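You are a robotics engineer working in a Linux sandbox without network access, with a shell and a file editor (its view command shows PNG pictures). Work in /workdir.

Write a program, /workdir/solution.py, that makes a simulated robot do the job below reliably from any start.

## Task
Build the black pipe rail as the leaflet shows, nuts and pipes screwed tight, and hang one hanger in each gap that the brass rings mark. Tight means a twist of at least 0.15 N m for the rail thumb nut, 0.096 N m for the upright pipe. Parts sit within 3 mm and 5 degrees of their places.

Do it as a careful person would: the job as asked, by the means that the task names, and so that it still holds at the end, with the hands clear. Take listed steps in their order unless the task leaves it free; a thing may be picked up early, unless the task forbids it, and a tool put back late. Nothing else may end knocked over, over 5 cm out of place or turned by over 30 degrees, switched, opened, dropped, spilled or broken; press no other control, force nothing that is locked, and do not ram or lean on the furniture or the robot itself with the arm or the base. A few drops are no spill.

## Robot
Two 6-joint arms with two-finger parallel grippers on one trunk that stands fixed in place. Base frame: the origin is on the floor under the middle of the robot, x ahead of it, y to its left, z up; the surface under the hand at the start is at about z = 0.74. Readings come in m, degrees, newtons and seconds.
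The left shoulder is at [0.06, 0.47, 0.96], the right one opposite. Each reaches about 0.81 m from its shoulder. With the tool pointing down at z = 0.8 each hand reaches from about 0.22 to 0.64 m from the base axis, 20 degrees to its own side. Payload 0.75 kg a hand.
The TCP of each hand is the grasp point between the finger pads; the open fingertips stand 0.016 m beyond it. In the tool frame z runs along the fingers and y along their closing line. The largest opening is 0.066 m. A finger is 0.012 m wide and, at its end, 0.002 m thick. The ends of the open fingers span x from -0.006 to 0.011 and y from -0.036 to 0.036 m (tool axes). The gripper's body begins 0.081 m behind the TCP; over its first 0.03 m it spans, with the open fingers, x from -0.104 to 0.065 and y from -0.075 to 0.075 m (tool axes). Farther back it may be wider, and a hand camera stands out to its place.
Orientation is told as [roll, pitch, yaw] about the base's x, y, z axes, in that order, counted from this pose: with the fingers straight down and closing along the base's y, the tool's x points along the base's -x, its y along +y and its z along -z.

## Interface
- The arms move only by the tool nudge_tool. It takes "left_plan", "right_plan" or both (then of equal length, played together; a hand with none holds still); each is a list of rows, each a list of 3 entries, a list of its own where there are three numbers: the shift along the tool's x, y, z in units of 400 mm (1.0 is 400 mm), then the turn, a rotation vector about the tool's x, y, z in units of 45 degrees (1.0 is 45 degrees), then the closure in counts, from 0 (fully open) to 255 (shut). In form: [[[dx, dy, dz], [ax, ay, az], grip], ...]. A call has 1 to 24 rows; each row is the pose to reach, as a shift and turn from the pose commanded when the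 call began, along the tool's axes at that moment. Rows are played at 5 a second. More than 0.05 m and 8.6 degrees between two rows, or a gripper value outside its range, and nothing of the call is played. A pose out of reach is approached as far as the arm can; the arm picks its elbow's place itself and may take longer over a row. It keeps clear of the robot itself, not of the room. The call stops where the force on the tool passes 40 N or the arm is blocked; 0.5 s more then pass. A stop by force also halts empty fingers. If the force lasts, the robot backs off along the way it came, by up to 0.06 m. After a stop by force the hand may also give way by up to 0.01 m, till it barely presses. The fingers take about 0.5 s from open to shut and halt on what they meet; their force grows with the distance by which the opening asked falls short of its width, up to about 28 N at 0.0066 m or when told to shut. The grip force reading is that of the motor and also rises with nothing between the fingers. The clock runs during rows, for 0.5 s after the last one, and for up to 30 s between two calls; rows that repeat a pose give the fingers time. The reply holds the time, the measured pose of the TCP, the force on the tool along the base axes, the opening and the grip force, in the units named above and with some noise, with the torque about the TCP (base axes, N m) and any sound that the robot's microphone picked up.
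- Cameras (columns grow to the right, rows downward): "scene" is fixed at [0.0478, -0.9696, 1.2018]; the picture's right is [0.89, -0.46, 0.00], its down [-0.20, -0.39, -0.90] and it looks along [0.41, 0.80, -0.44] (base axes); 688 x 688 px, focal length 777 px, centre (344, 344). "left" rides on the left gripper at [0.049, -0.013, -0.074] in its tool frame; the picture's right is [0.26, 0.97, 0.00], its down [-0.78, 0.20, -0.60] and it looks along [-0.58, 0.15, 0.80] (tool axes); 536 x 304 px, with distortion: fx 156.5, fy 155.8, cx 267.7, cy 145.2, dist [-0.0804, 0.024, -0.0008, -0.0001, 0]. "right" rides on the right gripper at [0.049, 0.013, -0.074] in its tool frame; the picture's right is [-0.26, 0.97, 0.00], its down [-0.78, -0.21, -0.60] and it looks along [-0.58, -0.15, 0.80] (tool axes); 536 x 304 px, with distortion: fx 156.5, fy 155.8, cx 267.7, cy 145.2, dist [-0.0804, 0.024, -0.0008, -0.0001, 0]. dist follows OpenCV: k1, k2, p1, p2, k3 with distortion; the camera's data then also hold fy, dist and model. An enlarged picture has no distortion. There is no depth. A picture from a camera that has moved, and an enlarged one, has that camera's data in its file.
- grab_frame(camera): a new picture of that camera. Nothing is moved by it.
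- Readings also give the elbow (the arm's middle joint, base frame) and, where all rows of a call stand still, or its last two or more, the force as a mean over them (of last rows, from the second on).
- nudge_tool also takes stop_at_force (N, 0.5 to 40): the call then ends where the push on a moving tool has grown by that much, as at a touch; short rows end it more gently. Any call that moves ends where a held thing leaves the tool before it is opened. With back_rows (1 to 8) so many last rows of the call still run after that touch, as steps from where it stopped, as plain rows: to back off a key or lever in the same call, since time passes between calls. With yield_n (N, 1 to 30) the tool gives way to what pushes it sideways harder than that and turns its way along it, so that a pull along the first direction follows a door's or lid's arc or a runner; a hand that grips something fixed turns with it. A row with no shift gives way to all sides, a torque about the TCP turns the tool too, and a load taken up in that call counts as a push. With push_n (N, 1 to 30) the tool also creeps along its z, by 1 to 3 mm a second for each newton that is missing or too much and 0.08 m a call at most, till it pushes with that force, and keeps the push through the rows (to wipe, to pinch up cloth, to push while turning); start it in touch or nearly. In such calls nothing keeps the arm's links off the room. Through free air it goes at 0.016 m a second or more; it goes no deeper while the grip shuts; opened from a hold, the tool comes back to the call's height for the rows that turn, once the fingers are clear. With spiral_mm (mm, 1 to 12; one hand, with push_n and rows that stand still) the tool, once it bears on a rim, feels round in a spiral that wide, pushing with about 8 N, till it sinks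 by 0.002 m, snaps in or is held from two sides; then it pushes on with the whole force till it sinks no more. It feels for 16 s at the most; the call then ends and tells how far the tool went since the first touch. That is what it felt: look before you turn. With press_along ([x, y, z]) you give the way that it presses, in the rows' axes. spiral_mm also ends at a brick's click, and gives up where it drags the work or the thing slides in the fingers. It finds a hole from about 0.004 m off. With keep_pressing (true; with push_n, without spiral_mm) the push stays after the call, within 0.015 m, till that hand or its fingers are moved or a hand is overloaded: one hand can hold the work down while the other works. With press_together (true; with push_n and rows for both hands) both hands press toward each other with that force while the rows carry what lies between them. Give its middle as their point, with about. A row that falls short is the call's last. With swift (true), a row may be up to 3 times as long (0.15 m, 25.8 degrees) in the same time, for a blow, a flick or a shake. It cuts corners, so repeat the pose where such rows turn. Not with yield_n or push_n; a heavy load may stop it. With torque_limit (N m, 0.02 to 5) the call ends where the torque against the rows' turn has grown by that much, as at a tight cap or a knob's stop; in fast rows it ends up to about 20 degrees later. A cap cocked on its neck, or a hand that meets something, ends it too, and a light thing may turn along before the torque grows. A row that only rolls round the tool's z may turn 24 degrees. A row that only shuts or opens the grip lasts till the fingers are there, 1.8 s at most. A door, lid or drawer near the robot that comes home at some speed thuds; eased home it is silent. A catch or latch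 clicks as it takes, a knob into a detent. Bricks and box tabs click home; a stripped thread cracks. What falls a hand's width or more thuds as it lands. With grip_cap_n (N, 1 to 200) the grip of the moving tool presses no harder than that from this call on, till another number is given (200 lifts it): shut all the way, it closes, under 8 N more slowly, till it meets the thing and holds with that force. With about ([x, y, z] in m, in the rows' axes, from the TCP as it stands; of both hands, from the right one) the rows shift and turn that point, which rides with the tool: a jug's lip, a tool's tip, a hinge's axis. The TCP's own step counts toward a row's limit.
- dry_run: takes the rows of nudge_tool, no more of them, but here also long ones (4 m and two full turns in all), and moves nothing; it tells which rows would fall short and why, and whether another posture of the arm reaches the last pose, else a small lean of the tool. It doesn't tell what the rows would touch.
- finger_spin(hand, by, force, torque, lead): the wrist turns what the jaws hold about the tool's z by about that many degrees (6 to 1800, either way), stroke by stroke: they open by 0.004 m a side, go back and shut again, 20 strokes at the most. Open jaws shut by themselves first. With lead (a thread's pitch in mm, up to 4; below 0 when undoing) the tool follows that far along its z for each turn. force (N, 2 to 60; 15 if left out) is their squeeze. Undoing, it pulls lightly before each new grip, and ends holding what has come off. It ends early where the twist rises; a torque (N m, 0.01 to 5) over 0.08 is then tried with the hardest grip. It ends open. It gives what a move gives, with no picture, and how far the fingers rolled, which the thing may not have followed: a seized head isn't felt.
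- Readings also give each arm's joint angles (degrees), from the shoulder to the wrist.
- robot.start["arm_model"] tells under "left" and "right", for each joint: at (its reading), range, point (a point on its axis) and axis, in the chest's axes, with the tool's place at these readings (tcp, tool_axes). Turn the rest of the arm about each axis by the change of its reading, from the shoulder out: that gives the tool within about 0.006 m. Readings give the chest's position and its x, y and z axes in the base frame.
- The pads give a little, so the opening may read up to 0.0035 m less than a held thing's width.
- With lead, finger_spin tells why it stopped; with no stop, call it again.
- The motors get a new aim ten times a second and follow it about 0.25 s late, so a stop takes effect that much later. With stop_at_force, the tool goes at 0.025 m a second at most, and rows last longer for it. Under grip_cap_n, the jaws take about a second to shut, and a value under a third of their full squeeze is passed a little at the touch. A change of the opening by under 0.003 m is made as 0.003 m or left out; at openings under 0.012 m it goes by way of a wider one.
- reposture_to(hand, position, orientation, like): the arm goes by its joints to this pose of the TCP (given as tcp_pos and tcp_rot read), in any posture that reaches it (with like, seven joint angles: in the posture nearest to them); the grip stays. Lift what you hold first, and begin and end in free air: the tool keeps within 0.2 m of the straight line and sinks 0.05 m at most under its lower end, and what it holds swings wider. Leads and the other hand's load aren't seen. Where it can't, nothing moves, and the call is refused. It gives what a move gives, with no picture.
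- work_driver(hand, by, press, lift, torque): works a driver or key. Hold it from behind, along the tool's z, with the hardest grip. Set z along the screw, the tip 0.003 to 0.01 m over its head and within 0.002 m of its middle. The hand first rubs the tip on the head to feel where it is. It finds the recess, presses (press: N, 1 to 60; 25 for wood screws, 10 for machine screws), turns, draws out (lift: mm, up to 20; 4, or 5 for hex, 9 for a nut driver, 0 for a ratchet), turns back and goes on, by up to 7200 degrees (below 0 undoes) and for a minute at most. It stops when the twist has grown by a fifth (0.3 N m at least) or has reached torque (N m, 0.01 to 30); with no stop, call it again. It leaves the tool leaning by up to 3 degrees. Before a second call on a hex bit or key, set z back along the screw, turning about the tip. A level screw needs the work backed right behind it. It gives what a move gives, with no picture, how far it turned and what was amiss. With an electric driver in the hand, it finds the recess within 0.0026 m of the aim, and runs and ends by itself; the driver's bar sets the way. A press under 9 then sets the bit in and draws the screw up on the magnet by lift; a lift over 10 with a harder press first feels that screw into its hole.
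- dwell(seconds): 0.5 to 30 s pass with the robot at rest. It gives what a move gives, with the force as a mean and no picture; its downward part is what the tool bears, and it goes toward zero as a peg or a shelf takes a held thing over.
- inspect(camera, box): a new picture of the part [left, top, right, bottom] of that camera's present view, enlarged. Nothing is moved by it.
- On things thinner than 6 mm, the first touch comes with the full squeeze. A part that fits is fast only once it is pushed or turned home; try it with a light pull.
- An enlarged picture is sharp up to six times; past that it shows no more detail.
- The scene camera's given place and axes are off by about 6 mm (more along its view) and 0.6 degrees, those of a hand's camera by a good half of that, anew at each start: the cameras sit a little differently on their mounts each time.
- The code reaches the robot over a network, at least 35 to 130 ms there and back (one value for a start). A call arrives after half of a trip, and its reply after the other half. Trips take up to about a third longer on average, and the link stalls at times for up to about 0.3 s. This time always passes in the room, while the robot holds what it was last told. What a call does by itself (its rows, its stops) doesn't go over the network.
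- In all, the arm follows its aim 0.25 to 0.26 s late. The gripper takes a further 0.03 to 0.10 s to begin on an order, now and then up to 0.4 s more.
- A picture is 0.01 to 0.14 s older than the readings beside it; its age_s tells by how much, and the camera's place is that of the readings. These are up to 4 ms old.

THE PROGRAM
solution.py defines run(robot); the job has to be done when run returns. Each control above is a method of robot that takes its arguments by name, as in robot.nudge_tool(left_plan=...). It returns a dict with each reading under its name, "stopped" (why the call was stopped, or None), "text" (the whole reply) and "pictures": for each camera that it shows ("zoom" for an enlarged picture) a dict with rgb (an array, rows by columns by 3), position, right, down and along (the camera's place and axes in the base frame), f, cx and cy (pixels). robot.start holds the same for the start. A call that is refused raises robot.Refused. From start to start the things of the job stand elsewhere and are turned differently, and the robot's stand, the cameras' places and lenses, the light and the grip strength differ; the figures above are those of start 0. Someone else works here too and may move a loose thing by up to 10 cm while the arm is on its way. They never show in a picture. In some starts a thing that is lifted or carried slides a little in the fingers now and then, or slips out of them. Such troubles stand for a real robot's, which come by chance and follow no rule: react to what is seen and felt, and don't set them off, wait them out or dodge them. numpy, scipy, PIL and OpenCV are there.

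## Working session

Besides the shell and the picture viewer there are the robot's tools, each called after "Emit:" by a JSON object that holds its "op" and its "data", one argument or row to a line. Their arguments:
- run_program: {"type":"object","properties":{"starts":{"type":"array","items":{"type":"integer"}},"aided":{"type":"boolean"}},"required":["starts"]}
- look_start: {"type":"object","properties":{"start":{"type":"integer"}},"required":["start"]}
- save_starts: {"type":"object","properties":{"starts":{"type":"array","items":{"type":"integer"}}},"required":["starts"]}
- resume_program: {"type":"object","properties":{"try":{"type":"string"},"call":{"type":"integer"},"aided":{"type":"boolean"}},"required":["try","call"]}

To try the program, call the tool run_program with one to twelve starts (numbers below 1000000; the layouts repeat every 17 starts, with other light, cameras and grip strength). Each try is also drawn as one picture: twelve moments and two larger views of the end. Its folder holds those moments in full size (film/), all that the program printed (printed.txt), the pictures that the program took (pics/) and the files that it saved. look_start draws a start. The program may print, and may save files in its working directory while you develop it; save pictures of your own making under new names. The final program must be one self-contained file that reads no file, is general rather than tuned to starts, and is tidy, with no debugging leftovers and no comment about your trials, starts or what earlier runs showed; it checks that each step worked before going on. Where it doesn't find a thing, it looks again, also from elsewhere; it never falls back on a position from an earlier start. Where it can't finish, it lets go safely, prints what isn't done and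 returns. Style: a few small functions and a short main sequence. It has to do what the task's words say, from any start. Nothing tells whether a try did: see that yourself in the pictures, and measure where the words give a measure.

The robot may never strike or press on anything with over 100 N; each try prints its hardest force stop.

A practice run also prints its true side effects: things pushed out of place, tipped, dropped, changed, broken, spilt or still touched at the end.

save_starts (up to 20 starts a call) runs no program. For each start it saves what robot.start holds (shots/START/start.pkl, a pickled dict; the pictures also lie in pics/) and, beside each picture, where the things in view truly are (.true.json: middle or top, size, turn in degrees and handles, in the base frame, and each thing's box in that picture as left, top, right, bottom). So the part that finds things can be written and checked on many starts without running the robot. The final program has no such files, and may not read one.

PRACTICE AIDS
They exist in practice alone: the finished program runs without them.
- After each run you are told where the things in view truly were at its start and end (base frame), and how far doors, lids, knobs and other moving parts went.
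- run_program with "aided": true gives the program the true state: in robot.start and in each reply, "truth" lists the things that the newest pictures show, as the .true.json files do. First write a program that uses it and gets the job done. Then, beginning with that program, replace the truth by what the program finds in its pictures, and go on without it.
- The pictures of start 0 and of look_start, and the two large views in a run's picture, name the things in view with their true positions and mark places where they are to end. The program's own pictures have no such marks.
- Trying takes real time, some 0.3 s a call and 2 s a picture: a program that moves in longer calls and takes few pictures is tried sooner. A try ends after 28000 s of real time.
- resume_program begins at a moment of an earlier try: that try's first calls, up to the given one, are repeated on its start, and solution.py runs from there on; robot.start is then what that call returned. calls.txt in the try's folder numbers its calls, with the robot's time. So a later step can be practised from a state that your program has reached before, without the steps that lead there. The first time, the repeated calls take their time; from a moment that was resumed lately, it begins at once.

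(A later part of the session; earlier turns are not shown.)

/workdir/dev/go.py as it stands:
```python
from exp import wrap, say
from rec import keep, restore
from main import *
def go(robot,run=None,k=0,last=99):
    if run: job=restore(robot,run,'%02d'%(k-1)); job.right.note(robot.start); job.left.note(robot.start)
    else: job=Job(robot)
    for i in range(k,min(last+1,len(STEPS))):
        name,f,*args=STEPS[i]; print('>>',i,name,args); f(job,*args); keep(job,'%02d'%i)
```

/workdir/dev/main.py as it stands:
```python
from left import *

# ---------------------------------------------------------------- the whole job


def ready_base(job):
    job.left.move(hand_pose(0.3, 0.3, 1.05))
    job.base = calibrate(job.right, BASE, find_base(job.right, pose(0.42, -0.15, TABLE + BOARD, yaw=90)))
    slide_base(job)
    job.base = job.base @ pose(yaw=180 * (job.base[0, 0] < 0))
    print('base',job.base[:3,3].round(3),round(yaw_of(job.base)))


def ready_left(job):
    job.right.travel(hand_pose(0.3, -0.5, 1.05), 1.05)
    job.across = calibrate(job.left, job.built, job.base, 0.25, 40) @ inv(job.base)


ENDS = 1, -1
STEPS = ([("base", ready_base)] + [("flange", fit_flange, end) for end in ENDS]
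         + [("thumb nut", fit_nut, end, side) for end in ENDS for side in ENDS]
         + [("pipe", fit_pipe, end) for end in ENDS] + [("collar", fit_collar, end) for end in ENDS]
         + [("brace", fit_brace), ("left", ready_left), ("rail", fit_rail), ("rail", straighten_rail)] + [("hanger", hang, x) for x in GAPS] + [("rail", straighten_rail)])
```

Emit:
{"op": "run_program", "data": {
  "starts": [136,137,138,139,140,141,142,143]
}}

```text
start 136: the program ran to its end; ended at 660 s after 485 calls; force stops 0; side effects: none; picture: runs/038_start136/film.png
truly, at the start (base frame, m): oak base middle [0.408, -0.157, 0.761], turned -91.0 degrees; pipe flange middle [0.372, -0.4, 0.752], turned -90.0 degrees; brass collar middle [0.436, -0.395, 0.754], turned 93.0 degrees; pipe flange middle [0.372, -0.492, 0.752], turned -90.0 degrees; brass collar middle [0.47, -0.459, 0.754], turned -47.0 degrees; oak brace middle [0.42, -0.564, 0.763], turned 0.0 degrees; top rail middle [0.38, 0.282, 0.763], turned 164.0 degrees; small hanger middle [0.298, 0.15, 0.796], turned -4.0 degrees; small hanger middle [0.332, 0.148, 0.796], turned -4.0 degrees; small hanger middle [0.366, 0.146, 0.796], turned -4.0 degrees; small hanger middle [0.4, 0.143, 0.796], turned -4.0 degrees; small hanger middle [0.434, 0.141, 0.796], turned -4.0 degrees; small hanger middle [0.468, 0.138, 0.796], turned -4.0 degrees; rail thumb nut middle [0.295, -0.381, 0.754], turned -90.0 degrees; rail thumb nut middle [0.275, -0.273, 0.75], turned 144.0 degrees; upright pipe middle [0.535, -0.4, 0.819], turned -90.0 degrees
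truly, at the end (base frame, m): oak base middle [0.359, -0.171, 0.761], turned -172.0 degrees; pipe flange middle [0.482, -0.154, 0.77], turned 8.0 degrees; brass collar middle [0.436, -0.395, 0.754], turned 93.0 degrees; pipe flange middle [0.237, -0.185, 0.784], turned 13.0 degrees; brass collar middle [0.47, -0.459, 0.754], turned -48.0 degrees; oak brace middle [0.42, -0.564, 0.763], turned 0.0 degrees; top rail middle [0.38, 0.282, 0.763], turned 164.0 degrees; small hanger middle [0.298, 0.15, 0.796], turned -4.0 degrees; small hanger middle [0.332, 0.148, 0.796], turned -4.0 degrees; small hanger middle [0.366, 0.146, 0.796], turned -4.0 degrees; small hanger middle [0.4, 0.143, 0.796], turned -4.0 degrees; small hanger middle [0.434, 0.141, 0.796], turned -4.0 degrees; small hanger middle [0.468, 0.138, 0.796], turned -4.0 degrees; rail thumb nut middle [0.295, -0.381, 0.754], turned -90.0 degrees; rail thumb nut middle [0.479, -0.126, 0.777], turned -75.0 degrees; upright pipe middle [0.535, -0.4, 0.819], turned -90.0 degrees
EXC regrip:240 < screw:263 < fit_nut:277 < go:8 < run:4 Trouble('the nut is not where it was left')

start 137: the program ran to its end; ended at 1326 s after 915 calls; force stops 0; side effects: none; picture: runs/038_start137/film.png
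truly, at the start (base frame, m): oak base middle [0.478, -0.13, 0.761], turned 8.0 degrees; pipe flange middle [0.422, -0.4, 0.752], turned -90.0 degrees; brass collar middle [0.556, -0.27, 0.75], turned -99.0 degrees; pipe flange middle [0.422, -0.492, 0.752], turned -90.0 degrees; brass collar middle [0.506, -0.505, 0.754], turned 147.0 degrees; oak brace middle [0.47, -0.564, 0.763], turned 0.0 degrees; top rail middle [0.472, 0.26, 0.765], turned 2.0 degrees; small hanger middle [0.351, 0.139, 0.796], turned 2.0 degrees; small hanger middle [0.385, 0.14, 0.796], turned 2.0 degrees; small hanger middle [0.419, 0.141, 0.796], turned 2.0 degrees; small hanger middle [0.453, 0.142, 0.796], turned 2.0 degrees; small hanger middle [0.487, 0.143, 0.796], turned 2.0 degrees; small hanger middle [0.521, 0.144, 0.796], turned 2.0 degrees; rail thumb nut middle [0.345, -0.381, 0.754], turned -90.0 degrees; rail thumb nut middle [0.325, -0.461, 0.754], turned 134.0 degrees; upright pipe middle [0.585, -0.4, 0.819], turned -90.0 degrees
truly, at the end (base frame, m): oak base middle [0.376, -0.216, 0.771], turned 26.0 degrees; pipe flange middle [0.489, -0.161, 0.772], turned 26.0 degrees; brass collar middle [0.556, -0.27, 0.75], turned -99.0 degrees; pipe flange middle [0.265, -0.27, 0.787], turned 26.0 degrees; brass collar middle [0.506, -0.505, 0.754], turned 147.0 degrees; oak brace middle [0.47, -0.564, 0.763], turned 0.0 degrees; top rail middle [0.472, 0.26, 0.765], turned 2.0 degrees; small hanger middle [0.351, 0.139, 0.796], turned 2.0 degrees; small hanger middle [0.385, 0.14, 0.796], turned 2.0 degrees; small hanger middle [0.419, 0.141, 0.796], turned 2.0 degrees; small hanger middle [0.453, 0.142, 0.796], turned 2.0 degrees; small hanger middle [0.487, 0.143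, 0.796], turned 2.0 degrees; small hanger middle [0.521, 0.144, 0.796], turned 2.0 degrees; rail thumb nut middle [0.501, -0.186, 0.779], turned 0.0 degrees; rail thumb nut middle [0.253, -0.246, 0.794], turned 20.0 degrees; upright pipe middle [0.585, -0.4, 0.819], turned -90.0 degrees
EXC regrip:240 < screw:263 < fit_nut:277 < go:8 < run:4 Trouble('the nut is not where it was left')

start 138: the program ran to its end; ended at 726 s after 525 calls; force stops 0; side effects: none; picture: runs/038_start138/film.png
truly, at the start (base frame, m): oak base middle [0.492, -0.15, 0.761], turned 105.0 degrees; pipe flange middle [0.422, -0.4, 0.752], turned -90.0 degrees; brass collar middle [0.535, -0.405, 0.754], turned 138.0 degrees; pipe flange middle [0.422, -0.492, 0.752], turned -90.0 degrees; brass collar middle [0.504, -0.456, 0.754], turned 72.0 degrees; oak brace middle [0.47, -0.564, 0.763], turned 0.0 degrees; top rail middle [0.463, 0.267, 0.765], turned 2.0 degrees; small hanger middle [0.342, 0.145, 0.796], turned 2.0 degrees; small hanger middle [0.376, 0.146, 0.796], turned 2.0 degrees; small hanger middle [0.41, 0.147, 0.796], turned 2.0 degrees; small hanger middle [0.444, 0.148, 0.796], turned 2.0 degrees; small hanger middle [0.478, 0.15, 0.796], turned 2.0 degrees; small hanger middle [0.512, 0.151, 0.796], turned 2.0 degrees; rail thumb nut middle [0.329, -0.34, 0.752], turned 81.0 degrees; rail thumb nut middle [0.345, -0.424, 0.754], turned -90.0 degrees; upright pipe middle [0.585, -0.4, 0.819], turned -90.0 degrees
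truly, at the end (base frame, m): oak base middle [0.396, -0.209, 0.761], turned -156.0 degrees; pipe flange middle [0.51, -0.158, 0.77], turned 22.0 degrees; brass collar middle [0.535, -0.405, 0.754], turned 138.0 degrees; pipe flange middle [0.282, -0.26, 0.77], turned 24.0 degrees; brass collar middle [0.504, -0.456, 0.754], turned 72.0 degrees; oak brace middle [0.47, -0.564, 0.763], turned 0.0 degrees; top rail middle [0.463, 0.267, 0.765], turned 2.0 degrees; small hanger middle [0.342, 0.145, 0.796], turned 2.0 degrees; small hanger middle [0.376, 0.146, 0.796], turned 2.0 degrees; small hanger middle [0.41, 0.147, 0.796], turned 2.0 degrees; small hanger middle [0.444, 0.148, 0.796], turned 2.0 degrees; small hanger middle [0.478, 0.15, 0.796], turned 2.0 degrees; small hanger middle [0.512, 0.151, 0.796], turned 2.0 degrees; rail thumb nut middle [0.329, -0.34, 0.752], turned 81.0 degrees; rail thumb nut middle [0.345, -0.424, 0.754], turned -90.0 degrees; upright pipe middle [0.585, -0.4, 0.819], turned -90.0 degrees
EXC regrip:240 < screw:263 < fit_nut:277 < go:8 < run:4 Trouble('the nut is not where it was left')

start 139: the program ran to its end; ended at 970 s after 716 calls; force stops 0; side effects: none; picture: runs/038_start139/film.png
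truly, at the start (base frame, m): oak base middle [0.441, -0.083, 0.761], turned 89.0 degrees; pipe flange middle [0.412, -0.354, 0.752], turned -90.0 degrees; brass collar middle [0.523, -0.354, 0.754], turned -125.0 degrees; pipe flange middle [0.412, -0.446, 0.752], turned -90.0 degrees; brass collar middle [0.529, -0.458, 0.754], turned 172.0 degrees; oak brace middle [0.461, -0.518, 0.763], turned 0.0 degrees; top rail middle [0.476, 0.327, 0.765], turned 1.0 degrees; small hanger middle [0.353, 0.207, 0.796], turned 1.0 degrees; small hanger middle [0.387, 0.208, 0.796], turned 1.0 degrees; small hanger middle [0.421, 0.208, 0.796], turned 1.0 degrees; small hanger middle [0.455, 0.209, 0.796], turned 1.0 degrees; small hanger middle [0.489, 0.209, 0.796], turned 1.0 degrees; small hanger middle [0.523, 0.21, 0.796], turned 1.0 degrees; rail thumb nut middle [0.324, -0.217, 0.75], turned -26.0 degrees; rail thumb nut middle [0.335, -0.378, 0.754], turned -90.0 degrees; upright pipe middle [0.575, -0.354, 0.819], turned -90.0 degrees
truly, at the end (base frame, m): oak base middle [0.395, -0.201, 0.761], turned 19.0 degrees; pipe flange middle [0.514, -0.16, 0.77], turned 19.0 degrees; brass collar middle [0.522, -0.355, 0.754], turned -125.0 degrees; pipe flange middle [0.277, -0.241, 0.77], turned 19.0 degrees; brass collar middle [0.53, -0.459, 0.754], turned 173.0 degrees; oak brace middle [0.461, -0.519, 0.763], turned 1.0 degrees; top rail middle [0.476, 0.327, 0.765], turned 1.0 degrees; small hanger middle [0.353, 0.207, 0.796], turned 1.0 degrees; small hanger middle [0.387, 0.208, 0.796], turned 1.0 degrees; small hanger middle [0.421, 0.208, 0.796], turned 1.0 degrees; small hanger middle [0.455, 0.209, 0.796], turned 1.0 degrees; small hanger middle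 [0.489, 0.209, 0.796], turned 1.0 degrees; small hanger middle [0.523, 0.21, 0.796], turned 1.0 degrees; rail thumb nut middle [0.504, -0.133, 0.777], turned 126.0 degrees; rail thumb nut middle [0.326, -0.398, 0.755], turned -59.0 degrees; upright pipe middle [0.574, -0.354, 0.819], turned -89.0 degrees
EXC in_hand:51 < enter:188 < put:209 < fit_nut:277 < go:8 < run:4 Trouble('the nut is not in the hand')

start 140: the program ran to its end; ended at 915 s after 685 calls; force stops 0; side effects: rail flange0 is still touched; rail nut2 is still touched; picture: runs/038_start140/film.png
truly, at the start (base frame, m): oak base middle [0.476, -0.099, 0.761], turned -98.0 degrees; pipe flange middle [0.372, -0.35, 0.752], turned -90.0 degrees; brass collar middle [0.489, -0.36, 0.754], turned 63.0 degrees; pipe flange middle [0.372, -0.442, 0.752], turned -90.0 degrees; brass collar middle [0.437, -0.38, 0.754], turned -10.0 degrees; oak brace middle [0.42, -0.514, 0.763], turned 0.0 degrees; top rail middle [0.43, 0.327, 0.765], turned -2.0 degrees; small hanger middle [0.301, 0.214, 0.796], turned -2.0 degrees; small hanger middle [0.335, 0.213, 0.796], turned -2.0 degrees; small hanger middle [0.369, 0.212, 0.796], turned -2.0 degrees; small hanger middle [0.403, 0.21, 0.796], turned -2.0 degrees; small hanger middle [0.437, 0.209, 0.796], turned -2.0 degrees; small hanger middle [0.471, 0.208, 0.796], turned -2.0 degrees; rail thumb nut middle [0.295, -0.331, 0.754], turned -90.0 degrees; rail thumb nut middle [0.295, -0.374, 0.754], turned -90.0 degrees; upright pipe middle [0.535, -0.35, 0.819], turned -90.0 degrees
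truly, at the end (base frame, m): oak base middle [0.372, -0.174, 0.764], turned -174.0 degrees; pipe flange middle [0.495, -0.162, 0.774], turned 6.0 degrees; brass collar middle [0.489, -0.36, 0.754], turned 63.0 degrees; pipe flange middle [0.247, -0.188, 0.771], turned 6.0 degrees; brass collar middle [0.437, -0.38, 0.754], turned -10.0 degrees; oak brace middle [0.42, -0.514, 0.763], turned 0.0 degrees; top rail middle [0.43, 0.327, 0.765], turned -2.0 degrees; small hanger middle [0.301, 0.214, 0.796], turned -2.0 degrees; small hanger middle [0.335, 0.213, 0.796], turned -2.0 degrees; small hanger middle [0.369, 0.212, 0.796], turned -2.0 degrees; small hanger middle [0.403, 0.21, 0.796], turned -2.0 degrees; small hanger middle [0.437, 0.209, 0.796], turned -2.0 degrees; small hanger middle [0.471, 0.208, 0.796], turned -2.0 degrees; rail thumb nut middle [0.295, -0.332, 0.754], turned -90.0 degrees; rail thumb nut middle [0.295, -0.375, 0.754], turned -90.0 degrees; upright pipe middle [0.535, -0.35, 0.819], turned -90.0 degrees
EXC regrip:240 < screw:263 < fit_nut:277 < go:8 < run:4 Trouble('the nut is not where it was left')

start 141: the program ran to its end; ended at 273 s after 211 calls; force stops 0; side effects: none; picture: runs/038_start141/film.png
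truly, at the start (base frame, m): oak base middle [0.413, -0.065, 0.761], turned -13.0 degrees; pipe flange middle [0.381, -0.354, 0.752], turned -93.0 degrees; brass collar middle [0.458, -0.352, 0.754], turned -175.0 degrees; pipe flange middle [0.376, -0.446, 0.752], turned -93.0 degrees; brass collar middle [0.464, -0.45, 0.754], turned -93.0 degrees; oak brace middle [0.421, -0.52, 0.763], turned -3.0 degrees; top rail middle [0.42, 0.36, 0.763], turned 16.0 degrees; small hanger middle [0.299, 0.188, 0.796], turned 3.0 degrees; small hanger middle [0.333, 0.19, 0.796], turned 3.0 degrees; small hanger middle [0.367, 0.192, 0.796], turned 3.0 degrees; small hanger middle [0.401, 0.193, 0.796], turned 3.0 degrees; small hanger middle [0.435, 0.195, 0.796], turned 3.0 degrees; small hanger middle [0.469, 0.197, 0.796], turned 3.0 degrees; rail thumb nut middle [0.286, -0.323, 0.754], turned -65.0 degrees; rail thumb nut middle [0.303, -0.374, 0.754], turned -93.0 degrees; upright pipe middle [0.544, -0.362, 0.819], turned -93.0 degrees
truly, at the end (base frame, m): oak base middle [0.422, -0.152, 0.761], turned 7.0 degrees; pipe flange middle [0.381, -0.354, 0.752], turned -93.0 degrees; brass collar middle [0.458, -0.352, 0.754], turned -175.0 degrees; pipe flange middle [0.376, -0.446, 0.752], turned -93.0 degrees; brass collar middle [0.464, -0.45, 0.754], turned -93.0 degrees; oak brace middle [0.421, -0.52, 0.763], turned -3.0 degrees; top rail middle [0.42, 0.36, 0.763], turned 16.0 degrees; small hanger middle [0.299, 0.188, 0.796], turned 3.0 degrees; small hanger middle [0.333, 0.19, 0.796], turned 3.0 degrees; small hanger middle [0.367, 0.192, 0.796], turned 3.0 degrees; small hanger middle [0.401, 0.193, 0.796], turned 3.0 degrees; small hanger middle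 [0.435, 0.195, 0.796], turned 3.0 degrees; small hanger middle [0.469, 0.197, 0.796], turned 3.0 degrees; rail thumb nut middle [0.282, -0.323, 0.754], turned -69.0 degrees; rail thumb nut middle [0.303, -0.374, 0.754], turned -93.0 degrees; upright pipe middle [0.544, -0.362, 0.819], turned -93.0 degrees
EXC take:78 < park:101 < slide_base:139 < ready_base:9 < go:8 < run:4 Trouble('the nut is not in the hand')

start 142: the program ran to its end; ended at 1315 s after 948 calls; force stops 0; side effects: rail nut3 is still touched; picture: runs/038_start142/film.png
truly, at the start (base frame, m): oak base middle [0.483, -0.152, 0.761], turned 69.0 degrees; pipe flange middle [0.41, -0.404, 0.752], turned -89.0 degrees; brass collar middle [0.528, -0.439, 0.754], turned -88.0 degrees; pipe flange middle [0.412, -0.496, 0.752], turned -89.0 degrees; brass collar middle [0.5, -0.494, 0.754], turned -89.0 degrees; oak brace middle [0.462, -0.567, 0.763], turned 1.0 degrees; top rail middle [0.478, 0.266, 0.765], turned -1.0 degrees; small hanger middle [0.35, 0.151, 0.796], turned -1.0 degrees; small hanger middle [0.384, 0.15, 0.796], turned -1.0 degrees; small hanger middle [0.418, 0.149, 0.796], turned -1.0 degrees; small hanger middle [0.452, 0.148, 0.796], turned -1.0 degrees; small hanger middle [0.486, 0.147, 0.796], turned -1.0 degrees; small hanger middle [0.52, 0.147, 0.796], turned -1.0 degrees; rail thumb nut middle [0.333, -0.387, 0.754], turned -89.0 degrees; rail thumb nut middle [0.334, -0.43, 0.754], turned -89.0 degrees; upright pipe middle [0.573, -0.401, 0.819], turned -89.0 degrees
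truly, at the end (base frame, m): oak base middle [0.362, -0.23, 0.76], turned 18.0 degrees; pipe flange middle [0.481, -0.19, 0.771], turned 18.0 degrees; brass collar middle [0.528, -0.439, 0.754], turned -88.0 degrees; pipe flange middle [0.243, -0.269, 0.767], turned 18.0 degrees; brass collar middle [0.5, -0.494, 0.754], turned -89.0 degrees; oak brace middle [0.461, -0.567, 0.763], turned 1.0 degrees; top rail middle [0.478, 0.266, 0.765], turned -1.0 degrees; small hanger middle [0.35, 0.151, 0.796], turned -1.0 degrees; small hanger middle [0.384, 0.15, 0.796], turned -1.0 degrees; small hanger middle [0.418, 0.149, 0.796], turned -1.0 degrees; small hanger middle [0.452, 0.148, 0.796], turned -1.0 degrees; small hanger middle [0.486, 0.147, 0.796], turned -1.0 degrees; small hanger middle [0.52, 0.147, 0.796], turned -1.0 degrees; rail thumb nut middle [0.472, -0.164, 0.777], turned 113.0 degrees; rail thumb nut middle [0.49, -0.217, 0.778], turned -49.0 degrees; upright pipe middle [0.573, -0.401, 0.819], turned -89.0 degrees
EXC sight_post:174 < enter:189 < put:209 < fit_nut:277 < go:8 < run:4 Trouble('the base is not where it was')

start 143: the program ran to its end; ended at 1126 s after 856 calls; force stops 1, the hardest at 40 N; side effects: none; picture: runs/038_start143/film.png
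truly, at the start (base frame, m): oak base middle [0.53, -0.1, 0.761], turned -69.0 degrees; pipe flange middle [0.436, -0.353, 0.752], turned -91.0 degrees; brass collar middle [0.37, -0.238, 0.75], turned -109.0 degrees; pipe flange middle [0.433, -0.445, 0.752], turned -91.0 degrees; brass collar middle [0.549, -0.412, 0.754], turned -149.0 degrees; oak brace middle [0.479, -0.518, 0.763], turned -1.0 degrees; top rail middle [0.474, 0.315, 0.765], turned 1.0 degrees; small hanger middle [0.351, 0.195, 0.796], turned 1.0 degrees; small hanger middle [0.385, 0.196, 0.796], turned 1.0 degrees; small hanger middle [0.419, 0.196, 0.796], turned 1.0 degrees; small hanger middle [0.453, 0.197, 0.796], turned 1.0 degrees; small hanger middle [0.487, 0.198, 0.796], turned 1.0 degrees; small hanger middle [0.521, 0.198, 0.796], turned 1.0 degrees; rail thumb nut middle [0.325, -0.219, 0.75], turned 61.0 degrees; rail thumb nut middle [0.358, -0.375, 0.754], turned -91.0 degrees; upright pipe middle [0.598, -0.357, 0.819], turned -91.0 degrees
truly, at the end (base frame, m): oak base middle [0.412, -0.195, 0.761], turned 15.0 degrees; pipe flange middle [0.533, -0.162, 0.77], turned 15.0 degrees; brass collar middle [0.441, -0.159, 0.772], turned -89.0 degrees; pipe flange middle [0.292, -0.228, 0.77], turned 15.0 degrees; brass collar middle [0.547, -0.411, 0.754], turned -149.0 degrees; oak brace middle [0.478, -0.517, 0.763], turned -1.0 degrees; top rail middle [0.474, 0.315, 0.765], turned 1.0 degrees; small hanger middle [0.351, 0.195, 0.796], turned 1.0 degrees; small hanger middle [0.385, 0.196, 0.796], turned 1.0 degrees; small hanger middle [0.419, 0.196, 0.796], turned 1.0 degrees; small hanger middle [0.453, 0.197, 0.796], turned 1.0 degrees; small hanger middle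 [0.487, 0.198, 0.796], turned 1.0 degrees; small hanger middle [0.521, 0.198, 0.796], turned 1.0 degrees; rail thumb nut middle [0.526, -0.136, 0.777], turned 34.0 degrees; rail thumb nut middle [0.357, -0.374, 0.754], turned -92.0 degrees; upright pipe middle [0.597, -0.357, 0.819], turned -92.0 degrees
EXC regrip:240 < screw:263 < fit_nut:277 < go:8 < run:4 Trouble('the nut is not where it was left')
```

```bash
cd /workdir; for s in 136 138; do echo "#### $s"; cut -c1-200 runs/038_start$s/out.txt; done
```

```text
#### 136
>> 0 base []
cal 9 [0.18 0.35 0.56] [-0.44  0.02  0.05  0.05  0.52 -1.26  4.1  -0.05 -3.08 -0.15 -0.27  0.22] [-6.9  3.9 -0.4  0.7]
survey b(416,-566) c(434,-397) c(467,-461) f(369,-401) f(369,-493) n(273,-274) n(267,-327) n(292,-512) n(292,-382) p(534,-493) p(527,-402)
plan 333333300000000222222 from [ 0.41 -0.16] 89 next [ 0.46 -0.16] 70
  pulled [-11.   4.  -7.] [-11.6, -8.1, 1.6] 21
plan 00000000222222222 from [ 0.46 -0.16] 72 next [ 0.4  -0.15] 54
take nut [ 274.6 -274.2  739.3] 0.90 miss [0.43 0.41 0.29] clear 0.012
  lower 12.7 left 1.2 [-1.1  0.3 13.5]
  ! 154 row 6 (right hand): the held thing left the tool
  pulled [-2.  0. -1.] [-0.7, 0.0, -1.5] 0
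plan 000022222222222 from [ 0.42 -0.15] 59 next [ 0.38 -0.14] 46
  pulled [ 0. -3. -2.] [7.4, 2.3, -7.3] 0
plan 2222222222 from [ 0.38 -0.14] 47 next [ 0.42 -0.17] 30
  pulled [-6. 11. -0.] [8.6, 10.7, -2.5] 23
plan 2222 from [ 0.42 -0.16] 32 next [ 0.38 -0.2 ] 23
take nut [ 268.3 -328.   739.6] 0.93 miss [1.12 0.08 0.5 ] clear 0.016
  lower 14.0 left 1.8 [-0.2 -0.2 11.4]
  pulled [1. 6. 1.] [10.0, 8.7, -1.1] 18
plan 2 from [ 0.39 -0.19] 24 next [ 0.38 -0.2 ] 22
  pulled [1. 4. 1.] [12.0, 9.5, -3.4] 5
base [ 0.39 -0.2   0.76] 23
== 00: call 247 t=311 cpu=48 15:48
>> 1 flange [1]
take flange [ 370.2 -401.9  743.5] 0.76 miss [0.54 1.24 0.07] clear 0.027
  post [ 0.3 -0.2  0.2 -0.   0.  -0.1] 0.88
  at [-0.3  0.1 21.8 -0.2  0.1  0.1]
  lower 8.0 left -0.8 [-0.2 -1.4  1.1]
  lower 14.3 left 1.7 [-1.6 -2.4 11. ]
  at [ 0.   0.6 -0.3 -0.1  0.1  0. ]
flange [-0.7  0.9 -0.3 -0.   0.2  0. ] 0.66
== 01: call 282 t=357 cpu=48 15:49
>> 2 flange [-1]
take flange [ 369.6 -494.   743.8] 0.77 miss [0.57 0.12 0.31] clear 0.036
  post [-0.3 -0.1 -0.6 -0.1  0.2  0.2] 0.75
  at [ 0.1 -0.5 21.9  0.2 -0.3  0.1]
  lower 8.0 left 2.0 [-3.2  2.4 12.4]
  inhand flange [-0.1 -2.4 -1.5 -4.5  0.  -0.1] 0.28 0.0269
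  at [ 1.1  0.9 14.1 -3.7 -0.6 -0.2]
flange [1.5 3.3 0.4 0.3 1.4 3.2] 0.25
== 02: call 313 t=398 cpu=49 15:50
>> 3 thumb nut [1, 1]
take nut [ 394.5 -224.   761.1] 0.86 miss [1.16 1.54 0.43] clear 0.019
  inhand nut [-0.  -0.9  0.3 -0.1 -0.1 -0.1] 0.82 0.0228
  post [-1.4 -0.2  0.1 -0.  -0.   0.5] 0.68
  at [-0.2  0.4 17.5  0.1 -0.   0.2]
  lower 8.0 left -0.5 [ 0.3 -0.2  2.8]
  lower 10.5 left 7.7 [-3.8 -2.6  9.8]
  at [-1.1  0.7  5.7 -0.2  0.2  0.1]
  regrip 0.82 [0.5 0.1 0.3][ 0.6 -0.6  5.6] J6 125 0.15 0.00
  regrip 0.81 [0.3 0.9 0.3][ 0.8 -0.1  5. ] J6 125 0.16 0.00
  regrip 0.83 [0.4 0.4 0.1][0.5 0.3 4. ] J6 125 0.11 0.00
  regrip 0.76 [0.5 0.  0.4][0.8 0.8 3.3] J6 126 0.15 0.00
  regrip 0.79 [0.5 0.4 0.1][0.5 0.9 2.4] J6 125 0.13 0.00
  regrip 0.73 [0.3 0.6 0.3][0.6 1.3 1.7] J6 125 0.1 0.00
  regrip 0.75 [0.6 0.7 0.2][0.3 1.4 0.7] J6 125 0.14 0.00
  regrip 0.76 [0.8 0.3 0.2]  ! 442 row 12 T
[0.34, 0.26, 0.33, 0.28, 0.27][0.6 1.3 0.1] J6 -1 0.27 0.19
  regrip 0.74 [0.5 1.  0.2][0.32, 0.32, 0.27, 0.29][ 0.4  1.7 -0.4] J6 -141 0.29 0.18
  regrip 0.77 [0.9 0.8 0.3][0.18, 0.26, 0.26, 1.16, 0.79, 0.88][ 0.5  2.2 -0.6] J6 -130 0.88 0.74
EXC regrip:240 < screw:263 < fit_nut:277 < go:8 < run:4 Trouble('the nut is not where it was left')
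#### 138
>> 0 base []
cal 11 [0.16 0.33 0.55] [ 0.07 -0.22  0.74  0.81 -0.88  0.23  3.73  3.05 -5.17  0.1  -0.07  0.46] [ 7.3  1.4 -1.1 -0.8]
survey b(469,-560) c(533,-401) c(502,-452) f(420,-396) f(420,-488) n(346,-273) n(343,-421) n(347,-489) p(583,-396) p(584,-486)
plan 2222222222000000000222222222222222 from [ 0.49 -0.15] 106 next [ 0.44 -0.16] 124
  ! 137 row 6 (right hand): the held thing left the tool
  pulled [21.  1.  2.] [-2.6, -1.3, 0.0] 25
plan 22222222111111111222222222222222 from [ 0.47 -0.15] 112 next [ 0.41 -0.16] 130
  ! 153 row 5 (right hand): the held thing left the tool
  pulled [29. -2. -1.] [-0.4, 0.7, 0.2] 16
plan 22222200000000002222222222222222 from [ 0.45 -0.16] 117 next [ 0.4  -0.15] 134
  ! 170 row 6 (right hand): the held thing left the tool
  pulled [12. -3. -1.] [1.1, 1.9, -0.3] 10
plan 22200000000000222222222222222 from [ 0.43 -0.16] 123 next [ 0.4  -0.16] 132
  pulled [ 18. -10.  -2.] [11.3, 6.9, -1.9] 2
plan 000000000002222222222222233 from [ 0.41 -0.16] 129 next [ 0.44 -0.12] 147
  pulled [-2. -3. -6.] [-9.6, -7.5, -0.6] 17
plan 11111222222222222222222 from [ 0.44 -0.12] 146 next [ 0.47 -0.09] 161
  pulled [-0. -7. -4.] [-10.5, -8.3, -0.1] 21
plan 2222222222222000 from [ 0.47 -0.1 ] 159 next [ 0.44 -0.14] 178
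  ! 235 row 5 (right hand): the held thing left the tool
  pulled [14. 23. -0.] [0.5, 1.2, 0.8] 2
plan 222222222222222 from [ 0.46 -0.11] 165 next [ 0.4  -0.12] 178
  ! 252 row 6 (right hand): the held thing left the tool
  pulled [8. 7. 0.] [1.7, 2.1, 1.2] 0
plan 111333333333333 from [ 0.44 -0.11] 168 next [ 0.43 -0.08] 177
  pulled [  4. -13.  -7.] [-6.6, -9.6, 0.4] 23
plan 3333333333322 from [ 0.44 -0.09] 174 next [ 0.42 -0.15] -167
  ! 285 row 6 (right hand): the held thing left the tool
  pulled [ 1.  0. -0.] [-1.3, -1.4, -0.1] 0
plan 3333333333333333 from [ 0.43 -0.12] -173 next [ 0.4  -0.11] -179
  pulled [9. 1. 2.] [8.4, 6.3, -4.1] 0
plan 2222222222 from [ 0.41 -0.12] 180 next [ 0.41 -0.17] -162
take nut [ 345.9 -274.1  738.7] 0.80 miss [1.43 0.95 0.11] clear 0.049
  lower 15.4 left 1.8 [ 0.  -1.1 11.1]
  ! 338 row 6 (right hand): the held thing left the tool
  pulled [-1. 20.  1.] [-1.0, -0.7, -1.2] 0
plan 2222222222 from [ 0.41 -0.14] -172 next [ 0.43 -0.17] -160
  pulled [-0.  4. -1.] [5.2, 8.4, -0.2] 0
plan 222222 from [ 0.43 -0.17] -161 next [ 0.39 -0.2 ] -154
  ! 370 row 6 (right hand): the held thing left the tool
  pulled [-2. -1. -0.] [1.9, 0.8, 0.3] 0
plan 1111 from [ 0.41 -0.2 ] -154 next [ 0.39 -0.2 ] -154
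  pulled [10. -4.  3.] [12.1, 5.9, -0.2] 11
plan 1 from [ 0.4  -0.21] -156 next [ 0.38 -0.2 ] -153
  pulled [11. -9.  1.] [14.6, 6.3, -0.7] 4
base [ 0.39 -0.21  0.76] 24
== 00: call 410 t=567 cpu=82 15:52
>> 1 flange [1]
take flange [ 420.6 -397.2  742.6] 0.73 miss [0.44 0.87 0.18] clear 0.027
  inhand flange [-0.4  0.1 -3.7 -0.   0.1 -0.1] 0.66 0.0272
  post [ 0.4  0.2  0.1 -0.   0.  -0.1] 0.88
  at [ 0.1  0.7 21.9  0.  -0.1 -0. ]
  lower 8.0 left -3.1 [1.2 0.2 1.3]
  inhand flange [-0.   2.1  0.2  9.2 -0.   0. ] 0.64 0.0272
  lower 12.6 left 12.1 [-1.9 -0.4 11.3]
  at [ 0.1  0.2 10.1  9.3 -0.3 -0. ]
flange [ 0.2  0.2  3.  -0.2  0.2  1.3] 0.32
== 01: call 447 t=619 cpu=82 15:53
>> 2 flange [-1]
take flange [ 420.8 -489.1  742.2] 0.74 miss [0.66 0.23 0.17] clear 0.036
  post [-0.4  0.4 -0.3  0.   0.1  0.3] 0.47
  at [ 0.2 -0.  22.4  0.2  0.1 -0. ]
  lower 8.0 left -0.5 [0.6 1.7 1.5]
  lower 15.7 left 1.1 [-3.3 -0.7 16.5]
  at [ 0.5  0.5 -0.9  0.8 -0.1 -0.3]
flange [ 1.1 -0.7  0.3  0.3  0.2 -0.7] 0.61
== 02: call 487 t=671 cpu=83 15:54
>> 3 thumb nut [1, 1]
take nut [ 385.1 -180.6  760.6] 0.80 miss [0.27 0.26 0.36] clear 0.054
  inhand nut [ 0.4 -0.  -0.2 -0.1 -1.3  0. ] 0.81 0.0228
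  post [ 0.3 -0.3  0.3  0.  -0.   0. ] 0.71
  at [-0.4 -0.3 16.6  0.   0.  -0. ]
  lower 8.0 left 6.0 [0.9 0.2 8. ]
  at [-1.4  0.3 14.6  0.3  0.1 -0. ]
  ! 515 the right tool went since the first touch: [-0.0021, 0.0042, -0.0065] row 2 (right hand): it sank and bears again, or is held from two sides
  spiral [-6.3  0.2  8.   0.4  0.2  0.6] [5.  4.1 2.7]
  inhand nut [ 0.2 -0.  -0.7 -0.  -4.4 -0. ] 0.32 0.0224
  lower 9.4 left 9.2 [ 4.2  2.8 11.1]
  at [-6.2  0.4  7.2  0.5 -4.1  0.6]
EXC regrip:240 < screw:263 < fit_nut:277 < go:8 < run:4 Trouble('the nut is not where it was left')
```

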